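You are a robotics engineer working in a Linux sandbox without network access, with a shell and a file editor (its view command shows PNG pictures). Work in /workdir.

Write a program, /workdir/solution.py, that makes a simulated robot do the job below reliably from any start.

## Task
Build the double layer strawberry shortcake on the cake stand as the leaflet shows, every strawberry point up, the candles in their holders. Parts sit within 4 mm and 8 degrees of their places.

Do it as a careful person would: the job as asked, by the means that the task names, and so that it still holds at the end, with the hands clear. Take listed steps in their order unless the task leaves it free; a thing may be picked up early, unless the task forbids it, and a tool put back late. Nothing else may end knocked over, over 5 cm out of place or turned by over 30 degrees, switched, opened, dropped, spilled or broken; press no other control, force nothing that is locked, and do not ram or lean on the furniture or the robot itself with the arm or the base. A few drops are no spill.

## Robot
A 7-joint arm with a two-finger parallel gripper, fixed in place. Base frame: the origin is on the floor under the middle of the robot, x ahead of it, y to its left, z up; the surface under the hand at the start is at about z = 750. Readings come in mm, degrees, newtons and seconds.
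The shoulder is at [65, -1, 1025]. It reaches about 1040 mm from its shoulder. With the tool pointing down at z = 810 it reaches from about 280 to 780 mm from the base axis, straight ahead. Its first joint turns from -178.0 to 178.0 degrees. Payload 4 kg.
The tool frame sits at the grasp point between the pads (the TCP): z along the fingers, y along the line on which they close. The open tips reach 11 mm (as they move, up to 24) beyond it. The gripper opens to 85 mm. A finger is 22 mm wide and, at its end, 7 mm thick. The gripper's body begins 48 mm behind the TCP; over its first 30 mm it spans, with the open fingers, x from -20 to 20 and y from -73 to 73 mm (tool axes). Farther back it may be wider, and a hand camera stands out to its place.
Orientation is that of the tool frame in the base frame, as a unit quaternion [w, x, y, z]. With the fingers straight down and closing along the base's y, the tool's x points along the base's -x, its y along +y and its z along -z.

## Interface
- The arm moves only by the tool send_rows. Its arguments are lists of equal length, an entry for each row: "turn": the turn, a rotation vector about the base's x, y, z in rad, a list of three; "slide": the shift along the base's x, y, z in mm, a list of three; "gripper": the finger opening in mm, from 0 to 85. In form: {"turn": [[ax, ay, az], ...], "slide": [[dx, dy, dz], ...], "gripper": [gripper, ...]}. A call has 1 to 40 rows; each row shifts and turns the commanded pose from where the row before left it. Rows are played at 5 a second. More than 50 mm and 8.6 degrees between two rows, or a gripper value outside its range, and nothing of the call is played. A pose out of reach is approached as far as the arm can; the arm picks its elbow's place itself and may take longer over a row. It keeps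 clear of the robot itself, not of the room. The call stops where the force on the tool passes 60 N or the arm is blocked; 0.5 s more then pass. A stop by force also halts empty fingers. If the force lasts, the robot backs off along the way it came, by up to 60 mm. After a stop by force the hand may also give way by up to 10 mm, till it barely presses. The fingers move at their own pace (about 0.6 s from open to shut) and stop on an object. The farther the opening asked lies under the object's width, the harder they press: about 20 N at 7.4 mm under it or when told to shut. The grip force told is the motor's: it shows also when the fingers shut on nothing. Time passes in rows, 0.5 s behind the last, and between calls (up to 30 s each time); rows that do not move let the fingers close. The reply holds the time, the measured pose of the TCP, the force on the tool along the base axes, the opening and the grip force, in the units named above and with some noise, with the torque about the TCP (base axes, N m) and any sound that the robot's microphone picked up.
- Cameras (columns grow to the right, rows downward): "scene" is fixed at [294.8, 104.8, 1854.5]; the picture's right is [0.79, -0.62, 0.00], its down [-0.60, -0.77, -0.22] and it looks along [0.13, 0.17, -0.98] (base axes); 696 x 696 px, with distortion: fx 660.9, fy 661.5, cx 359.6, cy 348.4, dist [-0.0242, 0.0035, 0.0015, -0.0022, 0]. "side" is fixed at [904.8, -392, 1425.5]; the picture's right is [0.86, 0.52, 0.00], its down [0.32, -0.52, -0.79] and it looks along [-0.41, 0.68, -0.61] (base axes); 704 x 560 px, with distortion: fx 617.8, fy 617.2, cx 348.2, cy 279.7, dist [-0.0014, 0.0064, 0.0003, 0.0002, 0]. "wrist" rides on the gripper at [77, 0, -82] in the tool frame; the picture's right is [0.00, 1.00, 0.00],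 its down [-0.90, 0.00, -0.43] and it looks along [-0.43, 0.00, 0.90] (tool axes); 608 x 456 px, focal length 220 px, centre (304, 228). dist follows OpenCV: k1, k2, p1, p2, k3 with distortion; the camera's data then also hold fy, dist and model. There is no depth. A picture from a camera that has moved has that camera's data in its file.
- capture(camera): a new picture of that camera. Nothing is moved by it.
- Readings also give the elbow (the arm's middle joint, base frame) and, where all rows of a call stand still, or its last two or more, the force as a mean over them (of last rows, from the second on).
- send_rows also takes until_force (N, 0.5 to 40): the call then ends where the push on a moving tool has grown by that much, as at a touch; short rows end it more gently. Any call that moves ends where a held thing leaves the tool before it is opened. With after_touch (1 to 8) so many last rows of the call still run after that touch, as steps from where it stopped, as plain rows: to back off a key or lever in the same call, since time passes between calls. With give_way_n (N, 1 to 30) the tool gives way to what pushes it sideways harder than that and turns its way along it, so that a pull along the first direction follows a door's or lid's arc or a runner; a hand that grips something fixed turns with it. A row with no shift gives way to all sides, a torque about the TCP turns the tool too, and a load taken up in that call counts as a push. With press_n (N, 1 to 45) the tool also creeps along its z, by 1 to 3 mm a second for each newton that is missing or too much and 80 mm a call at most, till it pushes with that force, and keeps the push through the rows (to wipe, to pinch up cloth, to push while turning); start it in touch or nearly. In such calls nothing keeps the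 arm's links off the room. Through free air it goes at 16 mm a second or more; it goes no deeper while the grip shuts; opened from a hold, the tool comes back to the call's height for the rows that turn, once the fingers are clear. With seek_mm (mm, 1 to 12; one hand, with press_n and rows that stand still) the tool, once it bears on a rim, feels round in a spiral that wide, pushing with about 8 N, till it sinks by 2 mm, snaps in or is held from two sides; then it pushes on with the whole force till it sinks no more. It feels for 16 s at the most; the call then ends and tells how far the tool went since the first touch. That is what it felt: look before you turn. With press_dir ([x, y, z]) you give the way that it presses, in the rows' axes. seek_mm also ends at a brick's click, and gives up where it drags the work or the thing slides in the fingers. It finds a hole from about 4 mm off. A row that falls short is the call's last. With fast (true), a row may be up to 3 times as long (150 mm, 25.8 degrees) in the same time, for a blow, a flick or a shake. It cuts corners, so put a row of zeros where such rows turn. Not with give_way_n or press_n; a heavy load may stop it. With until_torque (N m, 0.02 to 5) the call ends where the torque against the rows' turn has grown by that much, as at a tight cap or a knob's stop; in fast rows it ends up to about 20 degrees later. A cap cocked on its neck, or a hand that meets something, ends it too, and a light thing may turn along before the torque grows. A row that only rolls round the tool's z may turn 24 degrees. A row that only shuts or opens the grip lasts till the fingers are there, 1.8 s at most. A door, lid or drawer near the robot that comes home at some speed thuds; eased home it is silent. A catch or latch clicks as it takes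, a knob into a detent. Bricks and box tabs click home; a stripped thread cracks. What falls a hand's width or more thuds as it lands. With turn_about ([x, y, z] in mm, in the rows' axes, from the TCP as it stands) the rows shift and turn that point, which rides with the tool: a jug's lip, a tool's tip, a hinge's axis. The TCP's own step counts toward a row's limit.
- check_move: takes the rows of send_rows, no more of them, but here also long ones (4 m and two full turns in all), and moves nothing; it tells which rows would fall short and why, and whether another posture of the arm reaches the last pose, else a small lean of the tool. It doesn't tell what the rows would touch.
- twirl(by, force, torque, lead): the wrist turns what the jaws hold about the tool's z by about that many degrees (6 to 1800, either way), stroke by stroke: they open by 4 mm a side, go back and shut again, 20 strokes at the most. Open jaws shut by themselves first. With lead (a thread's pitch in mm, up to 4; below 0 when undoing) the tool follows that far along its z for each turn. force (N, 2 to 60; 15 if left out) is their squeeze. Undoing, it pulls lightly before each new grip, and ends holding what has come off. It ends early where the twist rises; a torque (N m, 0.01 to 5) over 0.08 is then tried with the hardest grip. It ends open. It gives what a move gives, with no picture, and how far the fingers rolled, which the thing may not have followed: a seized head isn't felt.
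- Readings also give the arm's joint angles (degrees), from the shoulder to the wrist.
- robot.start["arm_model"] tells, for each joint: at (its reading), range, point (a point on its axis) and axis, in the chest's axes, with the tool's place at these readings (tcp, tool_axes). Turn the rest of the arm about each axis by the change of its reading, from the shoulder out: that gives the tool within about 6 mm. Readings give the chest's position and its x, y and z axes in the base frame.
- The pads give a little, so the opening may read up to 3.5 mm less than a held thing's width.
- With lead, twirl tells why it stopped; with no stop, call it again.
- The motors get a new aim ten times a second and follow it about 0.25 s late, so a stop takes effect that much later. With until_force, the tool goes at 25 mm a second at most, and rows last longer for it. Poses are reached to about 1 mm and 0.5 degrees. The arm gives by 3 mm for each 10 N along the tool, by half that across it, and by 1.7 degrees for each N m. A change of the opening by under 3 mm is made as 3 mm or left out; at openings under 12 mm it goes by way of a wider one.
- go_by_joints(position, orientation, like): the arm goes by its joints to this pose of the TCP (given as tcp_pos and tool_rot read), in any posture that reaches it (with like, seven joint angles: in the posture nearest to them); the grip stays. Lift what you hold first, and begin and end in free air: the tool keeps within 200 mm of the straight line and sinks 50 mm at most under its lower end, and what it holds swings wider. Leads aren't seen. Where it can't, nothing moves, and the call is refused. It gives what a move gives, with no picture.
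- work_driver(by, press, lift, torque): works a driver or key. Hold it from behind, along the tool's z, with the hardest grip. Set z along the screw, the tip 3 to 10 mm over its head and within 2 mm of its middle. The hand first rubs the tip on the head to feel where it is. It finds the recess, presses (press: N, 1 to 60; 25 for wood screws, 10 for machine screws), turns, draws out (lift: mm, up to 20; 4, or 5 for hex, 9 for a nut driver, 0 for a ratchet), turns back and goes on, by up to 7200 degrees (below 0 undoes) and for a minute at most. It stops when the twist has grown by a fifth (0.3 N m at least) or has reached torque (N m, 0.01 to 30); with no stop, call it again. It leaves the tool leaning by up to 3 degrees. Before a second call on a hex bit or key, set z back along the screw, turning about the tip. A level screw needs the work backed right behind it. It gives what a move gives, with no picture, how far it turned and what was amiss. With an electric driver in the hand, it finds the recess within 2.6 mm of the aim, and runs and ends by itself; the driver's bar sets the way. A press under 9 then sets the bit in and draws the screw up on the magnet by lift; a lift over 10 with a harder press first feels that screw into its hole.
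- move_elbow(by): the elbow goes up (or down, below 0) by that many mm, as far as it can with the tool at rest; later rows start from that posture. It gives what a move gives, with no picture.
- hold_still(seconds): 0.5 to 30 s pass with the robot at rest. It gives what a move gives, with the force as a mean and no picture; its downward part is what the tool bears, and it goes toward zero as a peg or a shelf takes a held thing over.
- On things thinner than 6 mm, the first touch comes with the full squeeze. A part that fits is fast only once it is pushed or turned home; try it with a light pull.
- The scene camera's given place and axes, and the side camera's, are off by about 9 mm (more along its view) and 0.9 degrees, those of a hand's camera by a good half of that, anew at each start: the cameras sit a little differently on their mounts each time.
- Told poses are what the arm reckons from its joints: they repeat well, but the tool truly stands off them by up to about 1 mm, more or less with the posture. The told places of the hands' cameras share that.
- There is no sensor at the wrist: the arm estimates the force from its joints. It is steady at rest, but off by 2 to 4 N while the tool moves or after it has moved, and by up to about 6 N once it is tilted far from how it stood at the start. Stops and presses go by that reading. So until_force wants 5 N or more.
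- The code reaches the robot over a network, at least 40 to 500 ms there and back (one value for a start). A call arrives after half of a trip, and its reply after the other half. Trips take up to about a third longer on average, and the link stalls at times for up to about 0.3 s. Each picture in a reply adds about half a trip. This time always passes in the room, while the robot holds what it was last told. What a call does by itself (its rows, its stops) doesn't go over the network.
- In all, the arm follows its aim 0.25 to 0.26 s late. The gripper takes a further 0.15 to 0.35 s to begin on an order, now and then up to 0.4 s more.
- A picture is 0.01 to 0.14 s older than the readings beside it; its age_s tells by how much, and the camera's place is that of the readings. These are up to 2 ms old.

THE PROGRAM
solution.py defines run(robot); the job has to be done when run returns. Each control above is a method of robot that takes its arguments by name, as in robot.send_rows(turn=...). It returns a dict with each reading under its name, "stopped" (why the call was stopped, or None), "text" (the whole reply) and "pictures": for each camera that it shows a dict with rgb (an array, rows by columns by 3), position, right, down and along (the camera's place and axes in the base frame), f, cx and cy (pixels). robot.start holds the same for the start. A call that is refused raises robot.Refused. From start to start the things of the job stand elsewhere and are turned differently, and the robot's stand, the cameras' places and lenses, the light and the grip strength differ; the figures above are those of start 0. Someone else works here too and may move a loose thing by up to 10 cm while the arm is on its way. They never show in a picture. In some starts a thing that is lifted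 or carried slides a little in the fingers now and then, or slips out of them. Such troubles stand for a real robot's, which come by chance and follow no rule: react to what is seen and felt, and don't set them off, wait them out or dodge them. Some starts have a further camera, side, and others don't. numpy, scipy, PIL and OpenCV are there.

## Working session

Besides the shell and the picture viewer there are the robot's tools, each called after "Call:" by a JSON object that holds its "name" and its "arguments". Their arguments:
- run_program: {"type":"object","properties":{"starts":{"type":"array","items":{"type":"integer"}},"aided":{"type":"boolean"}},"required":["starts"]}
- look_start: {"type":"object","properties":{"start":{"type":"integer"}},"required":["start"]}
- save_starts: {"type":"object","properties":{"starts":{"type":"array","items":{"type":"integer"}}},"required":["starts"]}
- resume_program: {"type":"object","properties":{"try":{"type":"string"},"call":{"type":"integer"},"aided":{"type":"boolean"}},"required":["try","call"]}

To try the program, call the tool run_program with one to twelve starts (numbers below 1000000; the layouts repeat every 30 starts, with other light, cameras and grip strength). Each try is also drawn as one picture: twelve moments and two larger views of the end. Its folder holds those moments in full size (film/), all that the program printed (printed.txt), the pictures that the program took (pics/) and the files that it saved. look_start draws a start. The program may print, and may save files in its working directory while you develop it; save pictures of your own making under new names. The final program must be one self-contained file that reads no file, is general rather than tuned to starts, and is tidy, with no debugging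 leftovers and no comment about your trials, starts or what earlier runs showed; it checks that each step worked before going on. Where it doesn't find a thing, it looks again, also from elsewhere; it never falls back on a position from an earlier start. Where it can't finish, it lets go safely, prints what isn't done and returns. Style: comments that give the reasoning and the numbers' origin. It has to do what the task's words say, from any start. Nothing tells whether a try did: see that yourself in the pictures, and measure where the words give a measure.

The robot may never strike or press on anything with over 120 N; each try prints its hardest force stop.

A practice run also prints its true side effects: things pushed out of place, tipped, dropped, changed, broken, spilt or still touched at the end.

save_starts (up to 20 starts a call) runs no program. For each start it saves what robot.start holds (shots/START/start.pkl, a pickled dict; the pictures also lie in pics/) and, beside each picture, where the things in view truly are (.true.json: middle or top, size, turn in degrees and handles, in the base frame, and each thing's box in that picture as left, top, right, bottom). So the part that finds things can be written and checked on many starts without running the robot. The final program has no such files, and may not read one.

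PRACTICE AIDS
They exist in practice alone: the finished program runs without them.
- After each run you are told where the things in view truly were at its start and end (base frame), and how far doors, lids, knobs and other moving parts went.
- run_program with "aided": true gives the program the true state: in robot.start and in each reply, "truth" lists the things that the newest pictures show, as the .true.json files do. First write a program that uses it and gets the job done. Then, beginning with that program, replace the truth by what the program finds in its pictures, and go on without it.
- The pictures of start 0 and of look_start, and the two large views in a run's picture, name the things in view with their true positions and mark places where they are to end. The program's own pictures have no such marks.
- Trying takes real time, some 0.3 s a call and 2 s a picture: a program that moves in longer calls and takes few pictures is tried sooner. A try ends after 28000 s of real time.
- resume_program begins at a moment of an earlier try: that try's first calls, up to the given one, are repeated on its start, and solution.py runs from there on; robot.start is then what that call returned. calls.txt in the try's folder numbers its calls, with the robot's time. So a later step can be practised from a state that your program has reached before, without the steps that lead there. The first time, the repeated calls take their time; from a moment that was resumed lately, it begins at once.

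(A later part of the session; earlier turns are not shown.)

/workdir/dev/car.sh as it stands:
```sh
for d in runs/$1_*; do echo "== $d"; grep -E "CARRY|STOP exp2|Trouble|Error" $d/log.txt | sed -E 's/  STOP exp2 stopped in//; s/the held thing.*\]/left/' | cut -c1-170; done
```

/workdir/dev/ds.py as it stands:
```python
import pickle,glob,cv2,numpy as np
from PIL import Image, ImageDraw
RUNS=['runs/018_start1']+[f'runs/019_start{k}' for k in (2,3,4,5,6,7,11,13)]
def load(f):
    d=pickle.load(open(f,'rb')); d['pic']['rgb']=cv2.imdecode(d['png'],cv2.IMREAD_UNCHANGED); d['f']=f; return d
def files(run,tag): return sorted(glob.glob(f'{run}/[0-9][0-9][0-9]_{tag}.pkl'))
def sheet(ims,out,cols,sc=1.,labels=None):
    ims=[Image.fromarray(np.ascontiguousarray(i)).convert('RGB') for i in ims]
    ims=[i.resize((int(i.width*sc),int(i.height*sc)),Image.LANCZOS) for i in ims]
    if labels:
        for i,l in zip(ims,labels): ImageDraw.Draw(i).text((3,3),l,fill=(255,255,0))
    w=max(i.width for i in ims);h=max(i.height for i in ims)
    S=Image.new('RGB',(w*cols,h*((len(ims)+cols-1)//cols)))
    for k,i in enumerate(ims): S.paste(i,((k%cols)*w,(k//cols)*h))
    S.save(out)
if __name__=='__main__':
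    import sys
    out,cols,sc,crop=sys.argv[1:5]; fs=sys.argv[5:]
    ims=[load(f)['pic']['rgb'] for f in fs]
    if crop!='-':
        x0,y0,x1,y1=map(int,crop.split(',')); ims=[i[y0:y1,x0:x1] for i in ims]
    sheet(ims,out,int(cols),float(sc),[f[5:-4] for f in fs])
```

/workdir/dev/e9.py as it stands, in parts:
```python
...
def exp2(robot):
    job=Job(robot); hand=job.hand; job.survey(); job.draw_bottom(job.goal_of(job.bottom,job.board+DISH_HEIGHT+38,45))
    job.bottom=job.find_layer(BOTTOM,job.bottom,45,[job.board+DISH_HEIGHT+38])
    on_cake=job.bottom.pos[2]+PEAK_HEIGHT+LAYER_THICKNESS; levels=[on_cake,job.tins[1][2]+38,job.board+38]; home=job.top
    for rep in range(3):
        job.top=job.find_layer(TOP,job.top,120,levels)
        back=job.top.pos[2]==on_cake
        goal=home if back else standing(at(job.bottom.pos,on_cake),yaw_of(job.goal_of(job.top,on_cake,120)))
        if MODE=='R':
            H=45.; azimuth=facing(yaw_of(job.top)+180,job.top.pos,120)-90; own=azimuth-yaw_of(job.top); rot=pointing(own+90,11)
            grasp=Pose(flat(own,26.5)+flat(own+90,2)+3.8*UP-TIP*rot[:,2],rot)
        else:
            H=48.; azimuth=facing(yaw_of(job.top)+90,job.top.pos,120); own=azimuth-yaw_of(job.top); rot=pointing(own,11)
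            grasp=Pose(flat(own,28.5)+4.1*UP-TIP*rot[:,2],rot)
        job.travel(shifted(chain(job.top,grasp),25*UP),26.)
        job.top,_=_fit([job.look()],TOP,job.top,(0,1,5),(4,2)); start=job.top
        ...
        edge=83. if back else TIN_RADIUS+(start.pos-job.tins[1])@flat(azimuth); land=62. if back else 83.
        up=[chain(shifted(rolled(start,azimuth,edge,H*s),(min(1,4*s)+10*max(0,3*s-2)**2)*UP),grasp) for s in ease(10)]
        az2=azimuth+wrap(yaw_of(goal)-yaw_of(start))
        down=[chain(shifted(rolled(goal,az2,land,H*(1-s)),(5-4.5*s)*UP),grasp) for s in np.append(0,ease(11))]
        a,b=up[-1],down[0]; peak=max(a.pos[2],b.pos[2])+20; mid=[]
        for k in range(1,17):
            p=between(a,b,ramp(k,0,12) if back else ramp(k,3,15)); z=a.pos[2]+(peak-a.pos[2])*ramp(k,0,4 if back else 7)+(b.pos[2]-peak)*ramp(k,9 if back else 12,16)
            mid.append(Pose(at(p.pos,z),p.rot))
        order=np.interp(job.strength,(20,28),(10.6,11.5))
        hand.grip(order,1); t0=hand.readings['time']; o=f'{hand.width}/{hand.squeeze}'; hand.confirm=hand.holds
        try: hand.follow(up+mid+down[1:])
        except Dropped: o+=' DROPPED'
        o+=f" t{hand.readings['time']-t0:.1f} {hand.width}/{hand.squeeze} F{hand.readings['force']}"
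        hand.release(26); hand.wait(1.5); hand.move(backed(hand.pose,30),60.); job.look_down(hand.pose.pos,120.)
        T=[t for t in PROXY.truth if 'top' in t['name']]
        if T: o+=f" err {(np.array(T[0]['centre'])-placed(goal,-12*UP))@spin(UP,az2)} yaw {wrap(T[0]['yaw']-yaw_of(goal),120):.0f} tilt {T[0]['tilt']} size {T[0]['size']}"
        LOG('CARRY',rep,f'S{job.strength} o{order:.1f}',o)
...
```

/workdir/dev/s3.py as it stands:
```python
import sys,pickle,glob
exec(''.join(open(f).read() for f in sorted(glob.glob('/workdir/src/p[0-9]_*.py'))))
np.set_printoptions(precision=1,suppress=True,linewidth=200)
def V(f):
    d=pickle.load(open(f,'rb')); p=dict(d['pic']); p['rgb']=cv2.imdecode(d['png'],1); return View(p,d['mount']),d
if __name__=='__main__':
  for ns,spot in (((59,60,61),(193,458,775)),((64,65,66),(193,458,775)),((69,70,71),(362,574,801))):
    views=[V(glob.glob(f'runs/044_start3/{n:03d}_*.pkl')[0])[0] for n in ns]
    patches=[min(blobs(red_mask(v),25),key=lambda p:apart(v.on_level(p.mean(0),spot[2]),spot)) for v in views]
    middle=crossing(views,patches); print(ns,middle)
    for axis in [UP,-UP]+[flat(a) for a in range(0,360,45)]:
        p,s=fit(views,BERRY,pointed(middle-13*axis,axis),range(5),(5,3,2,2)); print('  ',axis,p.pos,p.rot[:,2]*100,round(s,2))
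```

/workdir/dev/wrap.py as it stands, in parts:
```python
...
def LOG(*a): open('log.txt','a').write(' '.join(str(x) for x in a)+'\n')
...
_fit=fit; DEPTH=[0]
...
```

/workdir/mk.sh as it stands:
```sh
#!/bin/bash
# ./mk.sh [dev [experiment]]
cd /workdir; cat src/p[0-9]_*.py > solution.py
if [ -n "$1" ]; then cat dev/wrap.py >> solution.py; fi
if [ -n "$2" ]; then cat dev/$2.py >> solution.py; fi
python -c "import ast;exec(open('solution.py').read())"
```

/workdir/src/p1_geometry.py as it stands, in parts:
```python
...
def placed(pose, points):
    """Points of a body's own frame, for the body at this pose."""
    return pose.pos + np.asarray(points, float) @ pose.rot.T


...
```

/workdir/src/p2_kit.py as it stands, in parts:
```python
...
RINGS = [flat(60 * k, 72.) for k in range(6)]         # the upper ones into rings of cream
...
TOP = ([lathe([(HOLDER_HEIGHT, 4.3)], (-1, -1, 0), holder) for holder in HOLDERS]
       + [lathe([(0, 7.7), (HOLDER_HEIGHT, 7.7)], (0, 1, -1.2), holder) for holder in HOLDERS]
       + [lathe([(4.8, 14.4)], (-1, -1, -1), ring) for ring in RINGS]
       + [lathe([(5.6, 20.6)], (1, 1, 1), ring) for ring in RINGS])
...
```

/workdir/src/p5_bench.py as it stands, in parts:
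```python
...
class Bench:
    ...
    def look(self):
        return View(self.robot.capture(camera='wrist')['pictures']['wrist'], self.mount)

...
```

Call:
{"name": "run_program", "arguments": {"starts": [1,4,5,8,11,17], "aided": true}}

```text
start 1: the program ran to its end; ended at 218 s after 83 calls; force stops 0; side effects: none; picture: runs/061_start1/film.png
truly, at the start (base frame, mm): cake stand middle [544.0, 365.0, 777.0], turned -45.0 degrees; bottom sponge layer middle [361.0, 585.0, 825.0], turned -35.0 degrees; top sponge layer middle [763.0, 181.0, 816.0], turned -35.0 degrees; hulled strawberry middle [295.0, 349.0, 777.0], turned -45.0 degrees; hulled strawberry middle [316.0, 421.0, 777.0], turned 2.0 degrees; hulled strawberry middle [241.0, 397.0, 777.0], turned 49.0 degrees; hulled strawberry middle [265.0, 472.0, 777.0], turned 96.0 degrees; hulled strawberry middle [194.0, 452.0, 777.0], turned 143.0 degrees; hulled strawberry middle [210.0, 519.0, 777.0], turned -170.0 degrees; hulled strawberry middle [145.0, 505.0, 777.0], turned -123.0 degrees; hulled strawberry middle [526.0, 114.0, 777.0], turned -76.0 degrees; hulled strawberry middle [596.0, 133.0, 777.0], turned -29.0 degrees; hulled strawberry middle [581.0, 67.0, 777.0], turned 18.0 degrees; hulled strawberry middle [646.0, 81.0, 777.0], turned 65.0 degrees; hulled strawberry middle [630.0, 14.0, 777.0], turned 112.0 degrees; hulled strawberry middle [701.0, 34.0, 777.0], turned 159.0 degrees
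truly, at the end (base frame, mm): cake stand middle [544.0, 365.0, 777.0], turned -45.0 degrees; bottom sponge layer middle [539.0, 363.0, 821.0], turned -37.0 degrees; top sponge layer middle [534.0, 361.0, 883.0], turned -46.0 degrees; hulled strawberry middle [295.0, 349.0, 777.0], turned -45.0 degrees; hulled strawberry middle [316.0, 421.0, 777.0], turned 2.0 degrees; hulled strawberry middle [241.0, 397.0, 777.0], turned 49.0 degrees; hulled strawberry middle [265.0, 472.0, 777.0], turned 96.0 degrees; hulled strawberry middle [194.0, 452.0, 777.0], turned 143.0 degrees; hulled strawberry middle [210.0, 519.0, 777.0], turned -170.0 degrees; hulled strawberry middle [145.0, 505.0, 777.0], turned -123.0 degrees; hulled strawberry middle [527.0, 114.0, 777.0], turned -76.0 degrees; hulled strawberry middle [596.0, 133.0, 777.0], turned -29.0 degrees; hulled strawberry middle [581.0, 67.0, 777.0], turned 18.0 degrees; hulled strawberry middle [646.0, 81.0, 777.0], turned 65.0 degrees; hulled strawberry middle [630.0, 14.0, 777.0], turned 112.0 degrees; hulled strawberry middle [701.0, 34.0, 777.0], turned 159.0 degrees

start 4: the program ran to its end; ended at 227 s after 82 calls; force stops 0; side effects: none; picture: runs/061_start4/film.png
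truly, at the start (base frame, mm): cake stand middle [547.0, 365.0, 777.0], turned -45.0 degrees; bottom sponge layer middle [363.0, 584.0, 825.0], turned -35.0 degrees; top sponge layer middle [767.0, 181.0, 816.0], turned -35.0 degrees; hulled strawberry middle [298.0, 349.0, 777.0], turned -45.0 degrees; hulled strawberry middle [319.0, 421.0, 777.0], turned 2.0 degrees; hulled strawberry middle [244.0, 397.0, 777.0], turned 49.0 degrees; hulled strawberry middle [268.0, 471.0, 777.0], turned 96.0 degrees; hulled strawberry middle [197.0, 451.0, 777.0], turned 143.0 degrees; hulled strawberry middle [212.0, 518.0, 777.0], turned -170.0 degrees; hulled strawberry middle [148.0, 504.0, 777.0], turned -123.0 degrees; hulled strawberry middle [530.0, 114.0, 777.0], turned -76.0 degrees; hulled strawberry middle [600.0, 133.0, 777.0], turned -29.0 degrees; hulled strawberry middle [585.0, 67.0, 777.0], turned 18.0 degrees; hulled strawberry middle [650.0, 81.0, 777.0], turned 65.0 degrees; hulled strawberry middle [633.0, 14.0, 777.0], turned 112.0 degrees; hulled strawberry middle [705.0, 34.0, 777.0], turned 159.0 degrees
truly, at the end (base frame, mm): cake stand middle [547.0, 365.0, 777.0], turned -45.0 degrees; bottom sponge layer middle [541.0, 362.0, 821.0], turned -39.0 degrees; top sponge layer middle [541.0, 361.0, 883.0], turned -46.0 degrees; hulled strawberry middle [298.0, 349.0, 777.0], turned -45.0 degrees; hulled strawberry middle [319.0, 421.0, 777.0], turned 2.0 degrees; hulled strawberry middle [244.0, 397.0, 777.0], turned 49.0 degrees; hulled strawberry middle [268.0, 471.0, 777.0], turned 96.0 degrees; hulled strawberry middle [197.0, 451.0, 777.0], turned 143.0 degrees; hulled strawberry middle [213.0, 518.0, 777.0], turned -170.0 degrees; hulled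 strawberry middle [148.0, 504.0, 777.0], turned -123.0 degrees; hulled strawberry middle [530.0, 114.0, 777.0], turned -76.0 degrees; hulled strawberry middle [600.0, 133.0, 777.0], turned -29.0 degrees; hulled strawberry middle [585.0, 67.0, 777.0], turned 18.0 degrees; hulled strawberry middle [650.0, 81.0, 777.0], turned 65.0 degrees; hulled strawberry middle [633.0, 14.0, 777.0], turned 112.0 degrees; hulled strawberry middle [705.0, 34.0, 777.0], turned 159.0 degrees

start 5: the program ran to its end; ended at 227 s after 85 calls; force stops 0; side effects: none; picture: runs/061_start5/film.png
truly, at the start (base frame, mm): cake stand middle [539.0, 379.0, 777.0], turned -45.0 degrees; bottom sponge layer middle [355.0, 598.0, 825.0], turned -35.0 degrees; top sponge layer middle [758.0, 195.0, 816.0], turned -35.0 degrees; hulled strawberry middle [289.0, 363.0, 777.0], turned -45.0 degrees; hulled strawberry middle [311.0, 435.0, 777.0], turned 2.0 degrees; hulled strawberry middle [236.0, 411.0, 777.0], turned 49.0 degrees; hulled strawberry middle [259.0, 485.0, 777.0], turned 96.0 degrees; hulled strawberry middle [188.0, 465.0, 777.0], turned 143.0 degrees; hulled strawberry middle [204.0, 532.0, 777.0], turned -170.0 degrees; hulled strawberry middle [139.0, 518.0, 777.0], turned -123.0 degrees; hulled strawberry middle [521.0, 128.0, 777.0], turned -76.0 degrees; hulled strawberry middle [591.0, 147.0, 777.0], turned -29.0 degrees; hulled strawberry middle [576.0, 81.0, 777.0], turned 18.0 degrees; hulled strawberry middle [641.0, 95.0, 777.0], turned 65.0 degrees; hulled strawberry middle [625.0, 28.0, 777.0], turned 112.0 degrees; hulled strawberry middle [696.0, 48.0, 777.0], turned 159.0 degrees
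truly, at the end (base frame, mm): cake stand middle [539.0, 379.0, 777.0], turned -45.0 degrees; bottom sponge layer middle [534.0, 377.0, 821.0], turned -39.0 degrees; top sponge layer middle [528.0, 372.0, 883.0], turned -44.0 degrees; hulled strawberry middle [289.0, 363.0, 777.0], turned -45.0 degrees; hulled strawberry middle [311.0, 435.0, 777.0], turned 2.0 degrees; hulled strawberry middle [236.0, 411.0, 777.0], turned 49.0 degrees; hulled strawberry middle [259.0, 485.0, 777.0], turned 96.0 degrees; hulled strawberry middle [188.0, 465.0, 777.0], turned 143.0 degrees; hulled strawberry middle [204.0, 532.0, 777.0], turned -170.0 degrees; hulled strawberry middle [140.0, 518.0, 777.0], turned -123.0 degrees; hulled strawberry middle [521.0, 128.0, 777.0], turned -76.0 degrees; hulled strawberry middle [591.0, 147.0, 777.0], turned -29.0 degrees; hulled strawberry middle [576.0, 81.0, 777.0], turned 18.0 degrees; hulled strawberry middle [641.0, 95.0, 777.0], turned 65.0 degrees; hulled strawberry middle [625.0, 28.0, 777.0], turned 112.0 degrees; hulled strawberry middle [696.0, 48.0, 777.0], turned 159.0 degrees

start 8: the program ran to its end; ended at 224 s after 85 calls; force stops 0; side effects: none; picture: runs/061_start8/film.png
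truly, at the start (base frame, mm): cake stand middle [535.0, 376.0, 777.0], turned -45.0 degrees; bottom sponge layer middle [351.0, 595.0, 825.0], turned -35.0 degrees; top sponge layer middle [755.0, 192.0, 816.0], turned -35.0 degrees; hulled strawberry middle [286.0, 359.0, 777.0], turned -45.0 degrees; hulled strawberry middle [307.0, 431.0, 777.0], turned 2.0 degrees; hulled strawberry middle [232.0, 407.0, 777.0], turned 49.0 degrees; hulled strawberry middle [255.0, 482.0, 777.0], turned 96.0 degrees; hulled strawberry middle [184.0, 461.0, 777.0], turned 143.0 degrees; hulled strawberry middle [200.0, 528.0, 777.0], turned -170.0 degrees; hulled strawberry middle [135.0, 514.0, 777.0], turned -123.0 degrees; hulled strawberry middle [518.0, 125.0, 777.0], turned -76.0 degrees; hulled strawberry middle [588.0, 144.0, 777.0], turned -29.0 degrees; hulled strawberry middle [573.0, 78.0, 777.0], turned 18.0 degrees; hulled strawberry middle [638.0, 92.0, 777.0], turned 65.0 degrees; hulled strawberry middle [622.0, 25.0, 777.0], turned 112.0 degrees; hulled strawberry middle [693.0, 46.0, 777.0], turned 159.0 degrees
truly, at the end (base frame, mm): cake stand middle [557.0, 325.0, 777.0], turned -46.0 degrees; bottom sponge layer middle [554.0, 325.0, 821.0], turned -43.0 degrees; top sponge layer middle [551.0, 322.0, 883.0], turned -43.0 degrees; hulled strawberry middle [286.0, 359.0, 777.0], turned -45.0 degrees; hulled strawberry middle [307.0, 431.0, 777.0], turned 2.0 degrees; hulled strawberry middle [232.0, 407.0, 777.0], turned 49.0 degrees; hulled strawberry middle [255.0, 482.0, 777.0], turned 96.0 degrees; hulled strawberry middle [184.0, 461.0, 777.0], turned 143.0 degrees; hulled strawberry middle [200.0, 528.0, 777.0], turned -170.0 degrees; hulled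 strawberry middle [135.0, 514.0, 777.0], turned -123.0 degrees; hulled strawberry middle [518.0, 125.0, 777.0], turned -76.0 degrees; hulled strawberry middle [588.0, 144.0, 777.0], turned -29.0 degrees; hulled strawberry middle [573.0, 78.0, 777.0], turned 18.0 degrees; hulled strawberry middle [638.0, 92.0, 777.0], turned 65.0 degrees; hulled strawberry middle [622.0, 25.0, 777.0], turned 112.0 degrees; hulled strawberry middle [693.0, 46.0, 777.0], turned 159.0 degrees

start 11: the program ran to its end; ended at 236 s after 81 calls; force stops 0; side effects: none; picture: runs/061_start11/film.png
truly, at the start (base frame, mm): cake stand middle [547.0, 365.0, 777.0], turned -45.0 degrees; bottom sponge layer middle [363.0, 584.0, 825.0], turned -35.0 degrees; top sponge layer middle [767.0, 181.0, 816.0], turned -35.0 degrees; hulled strawberry middle [298.0, 349.0, 777.0], turned -45.0 degrees; hulled strawberry middle [319.0, 421.0, 777.0], turned 2.0 degrees; hulled strawberry middle [244.0, 397.0, 777.0], turned 49.0 degrees; hulled strawberry middle [268.0, 471.0, 777.0], turned 96.0 degrees; hulled strawberry middle [197.0, 451.0, 777.0], turned 143.0 degrees; hulled strawberry middle [212.0, 518.0, 777.0], turned -170.0 degrees; hulled strawberry middle [148.0, 504.0, 777.0], turned -123.0 degrees; hulled strawberry middle [530.0, 114.0, 777.0], turned -76.0 degrees; hulled strawberry middle [600.0, 133.0, 777.0], turned -29.0 degrees; hulled strawberry middle [585.0, 67.0, 777.0], turned 18.0 degrees; hulled strawberry middle [650.0, 81.0, 777.0], turned 65.0 degrees; hulled strawberry middle [633.0, 14.0, 777.0], turned 112.0 degrees; hulled strawberry middle [705.0, 34.0, 777.0], turned 159.0 degrees
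truly, at the end (base frame, mm): cake stand middle [547.0, 365.0, 777.0], turned -45.0 degrees; bottom sponge layer middle [544.0, 365.0, 821.0], turned -41.0 degrees; top sponge layer middle [544.0, 364.0, 883.0], turned -45.0 degrees; hulled strawberry middle [298.0, 349.0, 777.0], turned -45.0 degrees; hulled strawberry middle [319.0, 421.0, 777.0], turned 2.0 degrees; hulled strawberry middle [244.0, 397.0, 777.0], turned 49.0 degrees; hulled strawberry middle [268.0, 471.0, 777.0], turned 96.0 degrees; hulled strawberry middle [197.0, 451.0, 777.0], turned 143.0 degrees; hulled strawberry middle [213.0, 518.0, 777.0], turned -170.0 degrees; hulled strawberry middle [148.0, 504.0, 777.0], turned -123.0 degrees; hulled strawberry middle [530.0, 114.0, 777.0], turned -76.0 degrees; hulled strawberry middle [600.0, 133.0, 777.0], turned -29.0 degrees; hulled strawberry middle [585.0, 67.0, 777.0], turned 18.0 degrees; hulled strawberry middle [650.0, 81.0, 777.0], turned 65.0 degrees; hulled strawberry middle [633.0, 14.0, 777.0], turned 112.0 degrees; hulled strawberry middle [705.0, 34.0, 777.0], turned 159.0 degrees

start 17: the program ran to its end; ended at 221 s after 87 calls; force stops 0; side effects: none; picture: runs/061_start17/film.png
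truly, at the start (base frame, mm): cake stand middle [547.0, 365.0, 777.0], turned -45.0 degrees; bottom sponge layer middle [363.0, 584.0, 825.0], turned -35.0 degrees; top sponge layer middle [767.0, 181.0, 816.0], turned -35.0 degrees; hulled strawberry middle [298.0, 349.0, 777.0], turned -45.0 degrees; hulled strawberry middle [319.0, 421.0, 777.0], turned 2.0 degrees; hulled strawberry middle [244.0, 397.0, 777.0], turned 49.0 degrees; hulled strawberry middle [268.0, 471.0, 777.0], turned 96.0 degrees; hulled strawberry middle [197.0, 451.0, 777.0], turned 143.0 degrees; hulled strawberry middle [212.0, 518.0, 777.0], turned -170.0 degrees; hulled strawberry middle [148.0, 504.0, 777.0], turned -123.0 degrees; hulled strawberry middle [530.0, 114.0, 777.0], turned -76.0 degrees; hulled strawberry middle [600.0, 133.0, 777.0], turned -29.0 degrees; hulled strawberry middle [585.0, 67.0, 777.0], turned 18.0 degrees; hulled strawberry middle [650.0, 81.0, 777.0], turned 65.0 degrees; hulled strawberry middle [633.0, 14.0, 777.0], turned 112.0 degrees; hulled strawberry middle [705.0, 34.0, 777.0], turned 159.0 degrees
truly, at the end (base frame, mm): cake stand middle [525.0, 421.0, 777.0], turned -46.0 degrees; bottom sponge layer middle [522.0, 420.0, 821.0], turned -42.0 degrees; top sponge layer middle [520.0, 418.0, 883.0], turned -45.0 degrees; hulled strawberry middle [298.0, 349.0, 777.0], turned -45.0 degrees; hulled strawberry middle [319.0, 421.0, 777.0], turned 2.0 degrees; hulled strawberry middle [244.0, 397.0, 777.0], turned 49.0 degrees; hulled strawberry middle [268.0, 471.0, 777.0], turned 96.0 degrees; hulled strawberry middle [197.0, 451.0, 777.0], turned 143.0 degrees; hulled strawberry middle [213.0, 518.0, 777.0], turned -170.0 degrees; hulled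 strawberry middle [148.0, 504.0, 777.0], turned -123.0 degrees; hulled strawberry middle [530.0, 114.0, 777.0], turned -76.0 degrees; hulled strawberry middle [600.0, 133.0, 777.0], turned -29.0 degrees; hulled strawberry middle [585.0, 67.0, 777.0], turned 18.0 degrees; hulled strawberry middle [650.0, 81.0, 777.0], turned 65.0 degrees; hulled strawberry middle [633.0, 14.0, 777.0], turned 112.0 degrees; hulled strawberry middle [705.0, 34.0, 777.0], turned 159.0 degrees
```

```bash
cd /workdir; bash dev/car.sh 061 | sed 's/ size.*//'
```

```text
== runs/061_start1
CARRY 0 S25.6 o11.2 14.4/11.4 t9.6 13.2/6.5 F[0.8, -0.8, 3.3] err [-6.2  0.4  1.2] yaw 2 tilt 0
CARRY 1 S25.6 o11.2 14.4/11.6 t9.0 13.2/6.5 F[-2.0, -3.5, 4.4] err [-6.6  0.4  0. ] yaw 0 tilt 0
CARRY 2 S25.6 o11.2 14.4/11.6 t9.0 12.7/6.4 F[0.3, -2.1, 2.9] err [-2.6  1.1  0.2] yaw -1 tilt 0
== runs/061_start11
CARRY 0 S33.0 o11.5 12.8/10.6 t10.1 12.3/4.9 F[-0.6, 0.6, 6.0] err [-4.9 -1.1 -0.4] yaw 1 tilt 0
 row 32: left 12.1 7.3
CARRY 1 S33.0 o11.5 12.3/7.4 t11.5 12.1/6.4 F[-1.3, -0.5, 2.6] err [-1.4  0.4 -0.6] yaw 1 tilt 0
CARRY 2 S33.0 o11.5 13.6/18.3 t8.8 12.3/6.4 F[-2.1, 0.2, 0.5] err [-1.3 -0.4 -0.4] yaw 0 tilt 0
== runs/061_start17
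CARRY 0 S32.7 o11.5 14.0/20.0 t9.1 12.4/6.5 F[0.6, -0.6, 0.9] err [-0.4 -1.1 -0.5] yaw 0 tilt 0
CARRY 1 S32.7 o11.5 14.0/15.5 t9.1 12.4/7.3 F[1.2, 0.2, -1.2] err [-2.2 -0.8 -0.7] yaw -1 tilt 0
CARRY 2 S32.7 o11.5 13.6/15.2 t9.1 12.4/6.9 F[0.9, 0.2, -1.6] err [-1.1 -0.4 -0.5] yaw 0 tilt 0
== runs/061_start4
CARRY 0 S27.7 o11.5 14.4/14.8 t9.6 13.3/6.9 F[1.0, 0.7, 0.6] err [-8.   0.   0.4] yaw 0 tilt 0
CARRY 1 S27.7 o11.5 14.0/13.5 t9.0 12.2/6.8 F[-3.2, -1.5, 2.2] err [-5.1  0.1  0.2] yaw -0 tilt 0
CARRY 2 S27.7 o11.5 14.0/14.9 t9.1 12.2/6.4 F[1.5, -1.5, 3.3] err [-2.4  0.   0.4] yaw -1 tilt 0
== runs/061_start5
CARRY 0 S18.5 o10.6 14.7/9.9 t9.7 13.5/7.9 F[-1.6, -0.4, 3.8] err [-7.8  0.6  1.3] yaw 0 tilt 0
CARRY 1 S18.5 o10.6 14.7/10.0 t9.1 13.2/6.4 F[-3.3, -1.1, 4.0] err [-8.2 -0.8  0.1] yaw 2 tilt 0
CARRY 2 S18.5 o10.6 14.7/10.0 t9.3 13.2/6.3 F[-1.1, 1.1, 3.4] err [-4.9  0.6  0.3] yaw 1 tilt 0
== runs/061_start8
CARRY 0 S31.5 o11.5 14.3/11.7 t9.4 12.7/6.4 F[-1.8, 0.5, 4.3] err [-6.  -0.8  0.3] yaw 2 tilt 0
CARRY 1 S31.5 o11.5 14.3/13.9 t9.4 12.7/6.7 F[-4.1, -2.4, 3.2] err [-4.8  2.   0.1] yaw -2 tilt 0
CARRY 2 S31.5 o11.5 14.3/12.4 t9.8 12.7/5.9 F[-0.4, 0.3, 4.0] err [-3.9 -0.1  0.3] yaw 2 tilt 0
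```

```bash
cd /workdir; python - <<'E'
s=open('/workdir/dev/e9.py').read()
s=s.replace("(10.6,11.5)","(10.2,11.1)")
s=s.replace("        back=job.top.pos[2]==on_cake\n","        LOG('CARRY strain',strain(job))\n        if rep==2: break\n        back=job.top.pos[2]==on_cake\n")
s+='''
def strain(job):
    v=job.look(); P=[];Q=[]
    for k in range(6):
        p,s=_fit([v],[TOP[6+k],TOP[12+k]],job.top,(0,1),(4,2)); P.append(RINGS[k][:2]); Q.append(((placed(p,RINGS[k])-job.top.pos)@job.top.rot)[:2])
    P=np.array(P);Q=np.array(Q); A=np.linalg.lstsq(P,Q-Q.mean(0),rcond=None)[0]; sv=np.linalg.svd(A)[1]
    return f'{sv[0]:.3f} {sv[1]:.3f} worst ring {np.linalg.norm(Q-P,axis=1).max():.1f}'
'''
open('/workdir/dev/e9.py','w').write(s)
E
./mk.sh dev e9
```

```text
(no output)
```

Call:
{"name": "run_program", "arguments": {"starts": [1,4,5,11,18], "aided": true}}

```text
start 1: the program ran to its end; ended at 193 s after 75 calls; force stops 0; side effects: none; picture: runs/062_start1/film.png
truly, at the start (base frame, mm): cake stand middle [544.0, 365.0, 777.0], turned -45.0 degrees; bottom sponge layer middle [361.0, 585.0, 825.0], turned -35.0 degrees; top sponge layer middle [763.0, 181.0, 816.0], turned -35.0 degrees; hulled strawberry middle [295.0, 349.0, 777.0], turned -45.0 degrees; hulled strawberry middle [316.0, 421.0, 777.0], turned 2.0 degrees; hulled strawberry middle [241.0, 397.0, 777.0], turned 49.0 degrees; hulled strawberry middle [265.0, 472.0, 777.0], turned 96.0 degrees; hulled strawberry middle [194.0, 452.0, 777.0], turned 143.0 degrees; hulled strawberry middle [210.0, 519.0, 777.0], turned -170.0 degrees; hulled strawberry middle [145.0, 505.0, 777.0], turned -123.0 degrees; hulled strawberry middle [526.0, 114.0, 777.0], turned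 -76.0 degrees; hulled strawberry middle [596.0, 133.0, 777.0], turned -29.0 degrees; hulled strawberry middle [581.0, 67.0, 777.0], turned 18.0 degrees; hulled strawberry middle [646.0, 81.0, 777.0], turned 65.0 degrees; hulled strawberry middle [630.0, 14.0, 777.0], turned 112.0 degrees; hulled strawberry middle [701.0, 34.0, 777.0], turned 159.0 degrees
truly, at the end (base frame, mm): cake stand middle [544.0, 365.0, 777.0], turned -45.0 degrees; bottom sponge layer middle [538.0, 363.0, 821.0], turned -39.0 degrees; top sponge layer middle [761.0, 180.0, 816.0], turned -35.0 degrees; hulled strawberry middle [295.0, 349.0, 777.0], turned -45.0 degrees; hulled strawberry middle [316.0, 421.0, 777.0], turned 2.0 degrees; hulled strawberry middle [241.0, 397.0, 777.0], turned 49.0 degrees; hulled strawberry middle [265.0, 472.0, 777.0], turned 96.0 degrees; hulled strawberry middle [194.0, 452.0, 777.0], turned 143.0 degrees; hulled strawberry middle [210.0, 519.0, 777.0], turned -170.0 degrees; hulled strawberry middle [145.0, 505.0, 777.0], turned -123.0 degrees; hulled strawberry middle [526.0, 114.0, 777.0], turned -76.0 degrees; hulled strawberry middle [596.0, 133.0, 777.0], turned -29.0 degrees; hulled strawberry middle [581.0, 67.0, 777.0], turned 18.0 degrees; hulled strawberry middle [646.0, 81.0, 777.0], turned 65.0 degrees; hulled strawberry middle [630.0, 14.0, 777.0], turned 112.0 degrees; hulled strawberry middle [701.0, 34.0, 777.0], turned 159.0 degrees

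start 4: the program ran to its end; ended at 204 s after 75 calls; force stops 0; side effects: none; picture: runs/062_start4/film.png
truly, at the start (base frame, mm): cake stand middle [547.0, 365.0, 777.0], turned -45.0 degrees; bottom sponge layer middle [363.0, 584.0, 825.0], turned -35.0 degrees; top sponge layer middle [767.0, 181.0, 816.0], turned -35.0 degrees; hulled strawberry middle [298.0, 349.0, 777.0], turned -45.0 degrees; hulled strawberry middle [319.0, 421.0, 777.0], turned 2.0 degrees; hulled strawberry middle [244.0, 397.0, 777.0], turned 49.0 degrees; hulled strawberry middle [268.0, 471.0, 777.0], turned 96.0 degrees; hulled strawberry middle [197.0, 451.0, 777.0], turned 143.0 degrees; hulled strawberry middle [212.0, 518.0, 777.0], turned -170.0 degrees; hulled strawberry middle [148.0, 504.0, 777.0], turned -123.0 degrees; hulled strawberry middle [530.0, 114.0, 777.0], turned -76.0 degrees; hulled strawberry middle [600.0, 133.0, 777.0], turned -29.0 degrees; hulled strawberry middle [585.0, 67.0, 777.0], turned 18.0 degrees; hulled strawberry middle [650.0, 81.0, 777.0], turned 65.0 degrees; hulled strawberry middle [633.0, 14.0, 777.0], turned 112.0 degrees; hulled strawberry middle [705.0, 34.0, 777.0], turned 159.0 degrees
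truly, at the end (base frame, mm): cake stand middle [547.0, 365.0, 777.0], turned -45.0 degrees; bottom sponge layer middle [542.0, 363.0, 821.0], turned -40.0 degrees; top sponge layer middle [763.0, 175.0, 816.0], turned -35.0 degrees; hulled strawberry middle [298.0, 349.0, 777.0], turned -45.0 degrees; hulled strawberry middle [319.0, 421.0, 777.0], turned 2.0 degrees; hulled strawberry middle [244.0, 397.0, 777.0], turned 49.0 degrees; hulled strawberry middle [268.0, 471.0, 777.0], turned 96.0 degrees; hulled strawberry middle [197.0, 451.0, 777.0], turned 143.0 degrees; hulled strawberry middle [213.0, 518.0, 777.0], turned -170.0 degrees; hulled strawberry middle [148.0, 504.0, 777.0], turned -123.0 degrees; hulled strawberry middle [530.0, 114.0, 777.0], turned -76.0 degrees; hulled strawberry middle [600.0, 133.0, 777.0], turned -29.0 degrees; hulled strawberry middle [585.0, 67.0, 777.0], turned 18.0 degrees; hulled strawberry middle [650.0, 81.0, 777.0], turned 65.0 degrees; hulled strawberry middle [633.0, 14.0, 777.0], turned 112.0 degrees; hulled strawberry middle [705.0, 34.0, 777.0], turned 159.0 degrees

start 5: the program ran to its end; ended at 192 s after 70 calls; force stops 0; side effects: none; picture: runs/062_start5/film.png
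truly, at the start (base frame, mm): cake stand middle [539.0, 379.0, 777.0], turned -45.0 degrees; bottom sponge layer middle [355.0, 598.0, 825.0], turned -35.0 degrees; top sponge layer middle [758.0, 195.0, 816.0], turned -35.0 degrees; hulled strawberry middle [289.0, 363.0, 777.0], turned -45.0 degrees; hulled strawberry middle [311.0, 435.0, 777.0], turned 2.0 degrees; hulled strawberry middle [236.0, 411.0, 777.0], turned 49.0 degrees; hulled strawberry middle [259.0, 485.0, 777.0], turned 96.0 degrees; hulled strawberry middle [188.0, 465.0, 777.0], turned 143.0 degrees; hulled strawberry middle [204.0, 532.0, 777.0], turned -170.0 degrees; hulled strawberry middle [139.0, 518.0, 777.0], turned -123.0 degrees; hulled strawberry middle [521.0, 128.0, 777.0], turned -76.0 degrees; hulled strawberry middle [591.0, 147.0, 777.0], turned -29.0 degrees; hulled strawberry middle [576.0, 81.0, 777.0], turned 18.0 degrees; hulled strawberry middle [641.0, 95.0, 777.0], turned 65.0 degrees; hulled strawberry middle [625.0, 28.0, 777.0], turned 112.0 degrees; hulled strawberry middle [696.0, 48.0, 777.0], turned 159.0 degrees
truly, at the end (base frame, mm): cake stand middle [539.0, 379.0, 777.0], turned -45.0 degrees; bottom sponge layer middle [532.0, 376.0, 822.0], turned -37.0 degrees; top sponge layer middle [754.0, 190.0, 816.0], turned -36.0 degrees; hulled strawberry middle [289.0, 363.0, 777.0], turned -45.0 degrees; hulled strawberry middle [311.0, 435.0, 777.0], turned 2.0 degrees; hulled strawberry middle [236.0, 411.0, 777.0], turned 49.0 degrees; hulled strawberry middle [259.0, 485.0, 777.0], turned 96.0 degrees; hulled strawberry middle [188.0, 465.0, 777.0], turned 143.0 degrees; hulled strawberry middle [204.0, 532.0, 777.0], turned -170.0 degrees; hulled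 strawberry middle [140.0, 518.0, 777.0], turned -123.0 degrees; hulled strawberry middle [521.0, 128.0, 777.0], turned -76.0 degrees; hulled strawberry middle [591.0, 147.0, 777.0], turned -29.0 degrees; hulled strawberry middle [576.0, 81.0, 777.0], turned 18.0 degrees; hulled strawberry middle [641.0, 95.0, 777.0], turned 65.0 degrees; hulled strawberry middle [625.0, 28.0, 777.0], turned 112.0 degrees; hulled strawberry middle [696.0, 48.0, 777.0], turned 159.0 degrees

start 11: the program ran to its end; ended at 213 s after 77 calls; force stops 0; side effects: none; picture: runs/062_start11/film.png
truly, at the start (base frame, mm): cake stand middle [547.0, 365.0, 777.0], turned -45.0 degrees; bottom sponge layer middle [363.0, 584.0, 825.0], turned -35.0 degrees; top sponge layer middle [767.0, 181.0, 816.0], turned -35.0 degrees; hulled strawberry middle [298.0, 349.0, 777.0], turned -45.0 degrees; hulled strawberry middle [319.0, 421.0, 777.0], turned 2.0 degrees; hulled strawberry middle [244.0, 397.0, 777.0], turned 49.0 degrees; hulled strawberry middle [268.0, 471.0, 777.0], turned 96.0 degrees; hulled strawberry middle [197.0, 451.0, 777.0], turned 143.0 degrees; hulled strawberry middle [212.0, 518.0, 777.0], turned -170.0 degrees; hulled strawberry middle [148.0, 504.0, 777.0], turned -123.0 degrees; hulled strawberry middle [530.0, 114.0, 777.0], turned -76.0 degrees; hulled strawberry middle [600.0, 133.0, 777.0], turned -29.0 degrees; hulled strawberry middle [585.0, 67.0, 777.0], turned 18.0 degrees; hulled strawberry middle [650.0, 81.0, 777.0], turned 65.0 degrees; hulled strawberry middle [633.0, 14.0, 777.0], turned 112.0 degrees; hulled strawberry middle [705.0, 34.0, 777.0], turned 159.0 degrees
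truly, at the end (base frame, mm): cake stand middle [486.0, 352.0, 777.0], turned -46.0 degrees; bottom sponge layer middle [492.0, 356.0, 821.0], turned -49.0 degrees; top sponge layer middle [765.0, 182.0, 816.0], turned -39.0 degrees; hulled strawberry middle [298.0, 349.0, 777.0], turned -45.0 degrees; hulled strawberry middle [319.0, 421.0, 777.0], turned 2.0 degrees; hulled strawberry middle [244.0, 397.0, 777.0], turned 49.0 degrees; hulled strawberry middle [268.0, 471.0, 777.0], turned 96.0 degrees; hulled strawberry middle [197.0, 451.0, 777.0], turned 143.0 degrees; hulled strawberry middle [213.0, 518.0, 777.0], turned -170.0 degrees; hulled strawberry middle [148.0, 504.0, 777.0], turned -123.0 degrees; hulled strawberry middle [530.0, 114.0, 777.0], turned -76.0 degrees; hulled strawberry middle [600.0, 133.0, 777.0], turned -29.0 degrees; hulled strawberry middle [585.0, 67.0, 777.0], turned 18.0 degrees; hulled strawberry middle [650.0, 81.0, 777.0], turned 65.0 degrees; hulled strawberry middle [633.0, 14.0, 777.0], turned 112.0 degrees; hulled strawberry middle [705.0, 34.0, 777.0], turned 159.0 degrees

start 18: the program ran to its end; ended at 204 s after 69 calls; force stops 0; side effects: none; picture: runs/062_start18/film.png
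truly, at the start (base frame, mm): cake stand middle [547.0, 365.0, 777.0], turned -45.0 degrees; bottom sponge layer middle [363.0, 584.0, 825.0], turned -35.0 degrees; top sponge layer middle [767.0, 181.0, 816.0], turned -35.0 degrees; hulled strawberry middle [298.0, 349.0, 777.0], turned -45.0 degrees; hulled strawberry middle [319.0, 421.0, 777.0], turned 2.0 degrees; hulled strawberry middle [244.0, 397.0, 777.0], turned 49.0 degrees; hulled strawberry middle [268.0, 471.0, 777.0], turned 96.0 degrees; hulled strawberry middle [197.0, 451.0, 777.0], turned 143.0 degrees; hulled strawberry middle [212.0, 518.0, 777.0], turned -170.0 degrees; hulled strawberry middle [148.0, 504.0, 777.0], turned -123.0 degrees; hulled strawberry middle [530.0, 114.0, 777.0], turned -76.0 degrees; hulled strawberry middle [600.0, 133.0, 777.0], turned -29.0 degrees; hulled strawberry middle [585.0, 67.0, 777.0], turned 18.0 degrees; hulled strawberry middle [650.0, 81.0, 777.0], turned 65.0 degrees; hulled strawberry middle [633.0, 14.0, 777.0], turned 112.0 degrees; hulled strawberry middle [705.0, 34.0, 777.0], turned 159.0 degrees
truly, at the end (base frame, mm): cake stand middle [547.0, 365.0, 777.0], turned -45.0 degrees; bottom sponge layer middle [543.0, 363.0, 821.0], turned -39.0 degrees; top sponge layer middle [765.0, 181.0, 816.0], turned -36.0 degrees; hulled strawberry middle [298.0, 349.0, 777.0], turned -45.0 degrees; hulled strawberry middle [319.0, 421.0, 777.0], turned 2.0 degrees; hulled strawberry middle [244.0, 397.0, 777.0], turned 49.0 degrees; hulled strawberry middle [268.0, 471.0, 777.0], turned 96.0 degrees; hulled strawberry middle [197.0, 451.0, 777.0], turned 143.0 degrees; hulled strawberry middle [213.0, 518.0, 777.0], turned -170.0 degrees; hulled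 strawberry middle [148.0, 504.0, 777.0], turned -123.0 degrees; hulled strawberry middle [530.0, 114.0, 777.0], turned -76.0 degrees; hulled strawberry middle [600.0, 133.0, 777.0], turned -29.0 degrees; hulled strawberry middle [585.0, 67.0, 777.0], turned 18.0 degrees; hulled strawberry middle [650.0, 81.0, 777.0], turned 65.0 degrees; hulled strawberry middle [633.0, 14.0, 777.0], turned 112.0 degrees; hulled strawberry middle [705.0, 34.0, 777.0], turned 159.0 degrees
```

```bash
cd /workdir; bash dev/car.sh 062 | sed 's/ size.*//'
```

```text
== runs/062_start1
CARRY strain 1.009 1.003 worst ring 0.8
CARRY 0 S25.5 o10.8 14.4/12.1 t9.6 12.7/6.5 F[0.2, -1.3, 1.7] err [-1.  -0.8  1.1] yaw 2 tilt 0
CARRY strain 1.008 1.005 worst ring 0.9
CARRY 1 S25.5 o10.8 14.4/13.0 t9.2 12.7/7.7 F[0.1, -2.8, 3.0] err [-1.5  0.4 -0.1] yaw 0 tilt 0
CARRY strain 1.009 1.004 worst ring 0.9
== runs/062_start11
CARRY strain 1.013 1.008 worst ring 1.1
CARRY 0 S33.8 o11.1 13.6/20.0 t10.0 12.1/6.5 F[-0.1, 0.3, 4.4] err [-4.9 -0.6 -0.3] yaw 1 tilt 0
CARRY strain 1.014 0.967 worst ring 2.5
CARRY 1 S33.8 o11.1 13.6/19.8 t9.6 12.1/6.4 F[-1.4, -0.2, 1.1] err [-0.3  2.3 -0.5] yaw -4 tilt 0
CARRY strain 1.012 0.961 worst ring 3.0
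== runs/062_start18
CARRY strain 1.009 1.002 worst ring 0.7
CARRY 0 S16.9 o10.2 12.8/11.0 t9.9 12.0/7.2 F[-1.4, 1.3, 1.1] err [-1.7 -0.4  1.1] yaw 1 tilt 0
CARRY strain 1.006 0.965 worst ring 2.5
CARRY 1 S16.9 o10.2 12.8/10.3 t9.9 12.0/7.8 F[-0.6, -0.6, 0.6] err [-1.3  0.6 -0.1] yaw -1 tilt 0
CARRY strain 1.005 0.969 worst ring 2.4
== runs/062_start4
CARRY strain 1.009 1.004 worst ring 0.8
CARRY 0 S28.2 o11.1 13.0/10.3 t10.1 11.9/7.4 F[0.2, -1.8, -0.1] err [-3.9 -0.3  0.3] yaw 1 tilt 0
CARRY strain 1.005 0.970 worst ring 2.2
CARRY 1 S28.2 o11.1 13.7/15.0 t8.7 12.2/6.6 F[-1.2, -1.4, 3.5] err [-7.4  0.2  0.1] yaw 0 tilt 0
CARRY strain 1.004 0.965 worst ring 2.6
== runs/062_start5
CARRY strain 1.001 0.997 worst ring 0.4
CARRY 0 S16.8 o10.2 14.4/12.2 t9.9 12.3/7.9 F[-0.8, 0.0, 2.6] err [-1.   0.4  1.5] yaw 0 tilt 1
CARRY strain 1.006 1.005 worst ring 0.8
CARRY 1 S16.8 o10.2 14.7/10.6 t9.6 12.9/6.3 F[-2.4, -1.8, 3.2] err [-5.1  0.3  0.3] yaw -1 tilt 0
CARRY strain 1.001 0.996 worst ring 0.5
```

```bash
cd /workdir; sed -n 1,30p dev/s5.py; grep -n "^def \|^class " src/p3_vision.py; sed -n '/^class View/,/^def calibrate/p' src/p3_vision.py | head -150
```

```text
exec(open('dev/s3.py').read().split("if __name__")[0])
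import ds,re
ims=[]
for r in sys.argv[1:]:
    log=open(r+'/log.txt').read(); part=log[log.rindex('> pinch_holder'):]; m=re.findall(r'#(\d+) .*find_layer.*\n.*TOP \[(.*?)\].*?yaw (\S+)',part)[-1]
    v,d=V(glob.glob(f'{r}/{int(m[0]):03d}_*.pkl')[0]); pose=standing(list(map(float,m[1].split())),float(m[2]))
    o=[]
    for k in range(3):
        p,s=fit([v],[TOP[k],TOP[3+k]],pose,(0,1),(4,2)); o.append(((p.pos-pose.pos)@pose.rot)[:2].round(1).tolist()+[round(s,2)])
    for k in range(6):
        p,s=fit([v],[TOP[6+k],TOP[12+k]],pose,(0,1),(4,2)); o.append(((p.pos-pose.pos)@pose.rot)[:2].round(1).tolist()+[round(s,2)])
    print(r[9:],*[' '.join(map(str,map(float,x)))+' |' for x in o])
    im=cv2.resize(cv2.imdecode(d['png'],1),None,fx=3,fy=3,interpolation=cv2.INTER_CUBIC)
    for part in TOP:
        for x,y in v.project(placed(pose,outline(v,part,pose)[0])): cv2.circle(im,(int(3*x+1),int(3*y+1)),1,(0,0,255),-1)
    c=(v.project(pose.pos)*3).astype(int); ims.append(im[max(c[1]-330,0):c[1]+330,c[0]-330:c[0]+330])
ds.sheet(ims[:2],'view/a.png',2)
1:class View:
32:def sample(image, pixels):
37:def outline(view, part, pose):
55:def find_edges(view, shape, pose, reach):
76:def edge_gaps(edges, pose, camera=None):
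81:def fit(views, shape, pose, free, reaches=(6, 3, 2)):
100:def blobs(mask, least):
111:def find_discs(view, mix, z, radius, around, span):
131:def fit_layer(view, shape, guess, period):
148:def pinkness(view):
155:def red_mask(view):
161:def pink_mask(view):
166:def covered(view, shape, spots):
176:def crossing(views, patches):
183:def fit_stray_berry(views, patches):
192:def fit_stray_candle(views, patches):
226:def calibrate(views, board):
class View:
    """A picture and its camera. `mount` corrects the told camera pose, in the camera's axes."""

    def __init__(self, picture, mount=np.zeros(6)):
        axes = np.column_stack([picture['right'], picture['down'], picture['along']])
        self.told = Pose(np.array(picture['position'], float), Rotation.from_matrix(axes).as_matrix())
        self.camera = varied(self.told, mount)
        self.focal = np.array([picture['f'], picture.get('fy', picture['f'])])
        # The told centre counts from the corner of the first pixel, arrays from its middle.
        self.centre = np.array([picture['cx'], picture['cy']]) - .5
        self.rgb = cv2.GaussianBlur(picture['rgb'].astype(np.float32), (0, 0), .7)
        # Ratios of colours are differences of logarithms; the offset calms the grain in the dark.
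        self.log = np.log(self.rgb + 10)

    def project(self, points, camera=None):
        camera = self.camera if camera is None else camera
        local = (points - camera.pos) @ camera.rot
        return local[..., :2] / np.maximum(local[..., 2:], 1.) * self.focal + self.centre

    def ray(self, pixel):
        return self.camera.rot @ np.append((pixel - self.centre) / self.focal, 1.)

    def on_level(self, pixel, z):
        ray = self.ray(pixel)
        return self.camera.pos + ray * (z - self.camera.pos[2]) / ray[2]

    def shows(self, pixels, margin=2):
        size = np.array(self.rgb.shape[1::-1])
        return np.all((pixels >= margin) & (pixels < size - 1 - margin), axis=-1)


def sample(image, pixels):
    """The image's values at an array (rows, columns, 2) of pixels."""
    return cv2.remap(image, pixels.astype(np.float32), None, cv2.INTER_LINEAR, borderMode=cv2.BORDER_REPLICATE)


def outline(view, part, pose):
    """Evenly spread points on a part's outline, in the body's frame, and their outward normals in the picture."""
    pixels = view.project(placed(pose, part.cloud))
    corner = cv2.convexHull(pixels.astype(np.float32), returnPoints=False).ravel()
    corner = np.append(corner, corner[0])
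    sides = np.diff(pixels[corner], axis=0)
    length = np.linalg.norm(sides, axis=1) + 1e-9
    ends = np.cumsum(length)
    along = np.linspace(0, ends[-1], int(np.clip(ends[-1] / 2.5, 20, 160)), endpoint=False)
    k = np.searchsorted(ends, along)
    rest = ((ends[k] - along) / length[k])[:, None]
    points = part.cloud[corner[k]] * rest + part.cloud[corner[k + 1]] * (1 - rest)
    return points, sides[k, ::-1] * [1, -1] / length[k, None]


Edges = namedtuple('Edges', 'view points normals pixels weights')


def find_edges(view, shape, pose, reach):
    """For each point of the outline, the strongest step of colour within `reach` pixels across it."""
    offsets = np.arange(-reach - 1, reach + 1.01, .5)
    middles = offsets[1:-1]
    found = []
    for part in shape:
        points, normals = outline(view, part, pose)
        pixels = view.project(placed(pose, points))
        profile = sample(view.rgb, pixels[:, None] + normals[:, None] * offsets[:, None])
        step = profile[:, :-2] - profile[:, 2:]
        step = np.linalg.norm(step, axis=2) if part.contrast is None else np.maximum(step @ part.contrast, 1e-6)
        best = middles[np.argmax(step * np.exp(-.5 * (middles / reach) ** 2), axis=1)]
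        step = step * (abs(middles - best[:, None]) <= 1.5)
        height = step.max(axis=1)
        crest = np.maximum(step - .5 * height[:, None], 0) + 1e-9
        # Faint steps count less; 3 grey levels a pixel is about the cameras' grain.
        weights = np.minimum(height / max(np.median(height), 3.), 1.) * view.shows(pixels)
        found.append((points, normals, pixels + normals * (crest @ middles / crest.sum(axis=1))[:, None], weights))
    return Edges(view, *map(np.concatenate, zip(*found)))


def edge_gaps(edges, pose, camera=None):
    """How many pixels each found edge lies inside the body's outline."""
    return ((edges.view.project(placed(pose, edges.points), camera) - edges.pixels) * edges.normals).sum(axis=1)


def fit(views, shape, pose, free, reaches=(6, 3, 2)):
    """Moves a shape's outline onto the edges in the pictures. `free` lists the entries of `varied`
    that may change. Returns the pose and the share of the outline that then lies on an edge."""
    basis = np.eye(6)[list(free)]
    for reach in reaches:
        found = [find_edges(view, shape, pose, reach) for view in views]
        weights = np.concatenate([edges.weights for edges in found])

        def gaps(x):
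            return np.concatenate([edge_gaps(edges, varied(pose, x @ basis)) for edges in found])

        # The faint pull toward no change keeps a freedom that the pictures do not show at rest.
        x = least_squares(lambda x: np.append(weights * gaps(x), .02 * x), np.zeros(len(basis)),
                          loss='cauchy', f_scale=reach / 4, max_nfev=15).x
        share = np.mean(weights * (abs(gaps(x)) < 1))
        pose = varied(pose, x @ basis)
    return pose, share


def blobs(mask, least):
    """The pixels of each patch of the mask that has at least so many."""
    labels, _ = ndimage.label(ndimage.binary_fill_holes(mask))
    found = []
    for k, box in enumerate(ndimage.find_objects(labels)):
        rows, columns = np.nonzero(labels[box] == k + 1)
        if len(rows) >= least:
            found.append(np.column_stack([columns + box[1].start, rows + box[0].start]))
    return found


def find_discs(view, mix, z, radius, around, span):
    """Level discs whose `mix` of log colours is higher than that of their surroundings, the clearest
    first, as (contrast, centre). The contrast must hold three quarters of the way round, which
    the corners of the leaflet and the links of the arm do not manage."""
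    cell = 4
    steps = np.arange(-span - radius, span + radius, cell)
    grid = np.dstack([*np.meshgrid(steps + around[0], steps + around[1]), np.full((len(steps),) * 2, z)])
    pixels = view.project(grid)
    plan = ndimage.gaussian_filter(sample(view.log @ np.float32(mix), pixels), 1.)

    def beside(angle, distance):
        return np.roll(plan, -np.round(flat(angle, distance / cell)[1::-1]).astype(int), axis=(0, 1))

    falls = [beside(a, radius - 12) - beside(a, radius + 12) for a in range(0, 360, 15)]
    score = np.quantile(falls, .25, axis=0) + .1 * np.mean(falls, axis=0)
    score *= view.shows(pixels) & (np.linalg.norm(grid[..., :2] - around[:2], axis=2) < span)
    peaks = (score == ndimage.maximum_filter(score, int(2 * radius / cell))) & (score > .1)
    return sorted(zip(score[peaks], grid[peaks]), key=lambda disc: -disc[0])


def fit_layer(view, shape, guess, period):
    """Fits a level layer that is within 2 cm of the guess and turned any way. `period` is the
    turn after which it looks the same."""
    slopes = np.dstack([cv2.Sobel(view.log, -1, *order) for order in ((1, 0), (0, 1))])
    strength = ndimage.gaussian_filter(np.sqrt(np.linalg.norm(slopes, axis=2)), 1.)
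    strength -= ndimage.gaussian_filter(strength, 5.)
    steps = np.arange(-21, 22, 3.)
    shifts = np.array([[x, y, 0] for x in steps for y in steps])
    trials = []
    for turn in np.arange(-period / 2, period / 2, 2.5):
        pose = standing(guess.pos, yaw_of(guess) + turn)
        points = placed(pose, np.concatenate([outline(view, part, pose)[0] for part in shape]))
        scores = sample(strength, view.project(points + shifts[:, None])).mean(axis=1)
        trials.append((scores.max(), shifted(pose, shifts[scores.argmax()])))
    return fit([view], shape, max(trials, key=lambda trial: trial[0])[1], (0, 1, 2, 5), (4, 3, 2))


def pinkness(view):
    """log(R B / G G): about 0 for wood, cream and steel, 0.5 to 0.9 for the candles, over 1 for the
    berries and under -0.6 for the holders. The median takes out the camera's colour cast."""
```

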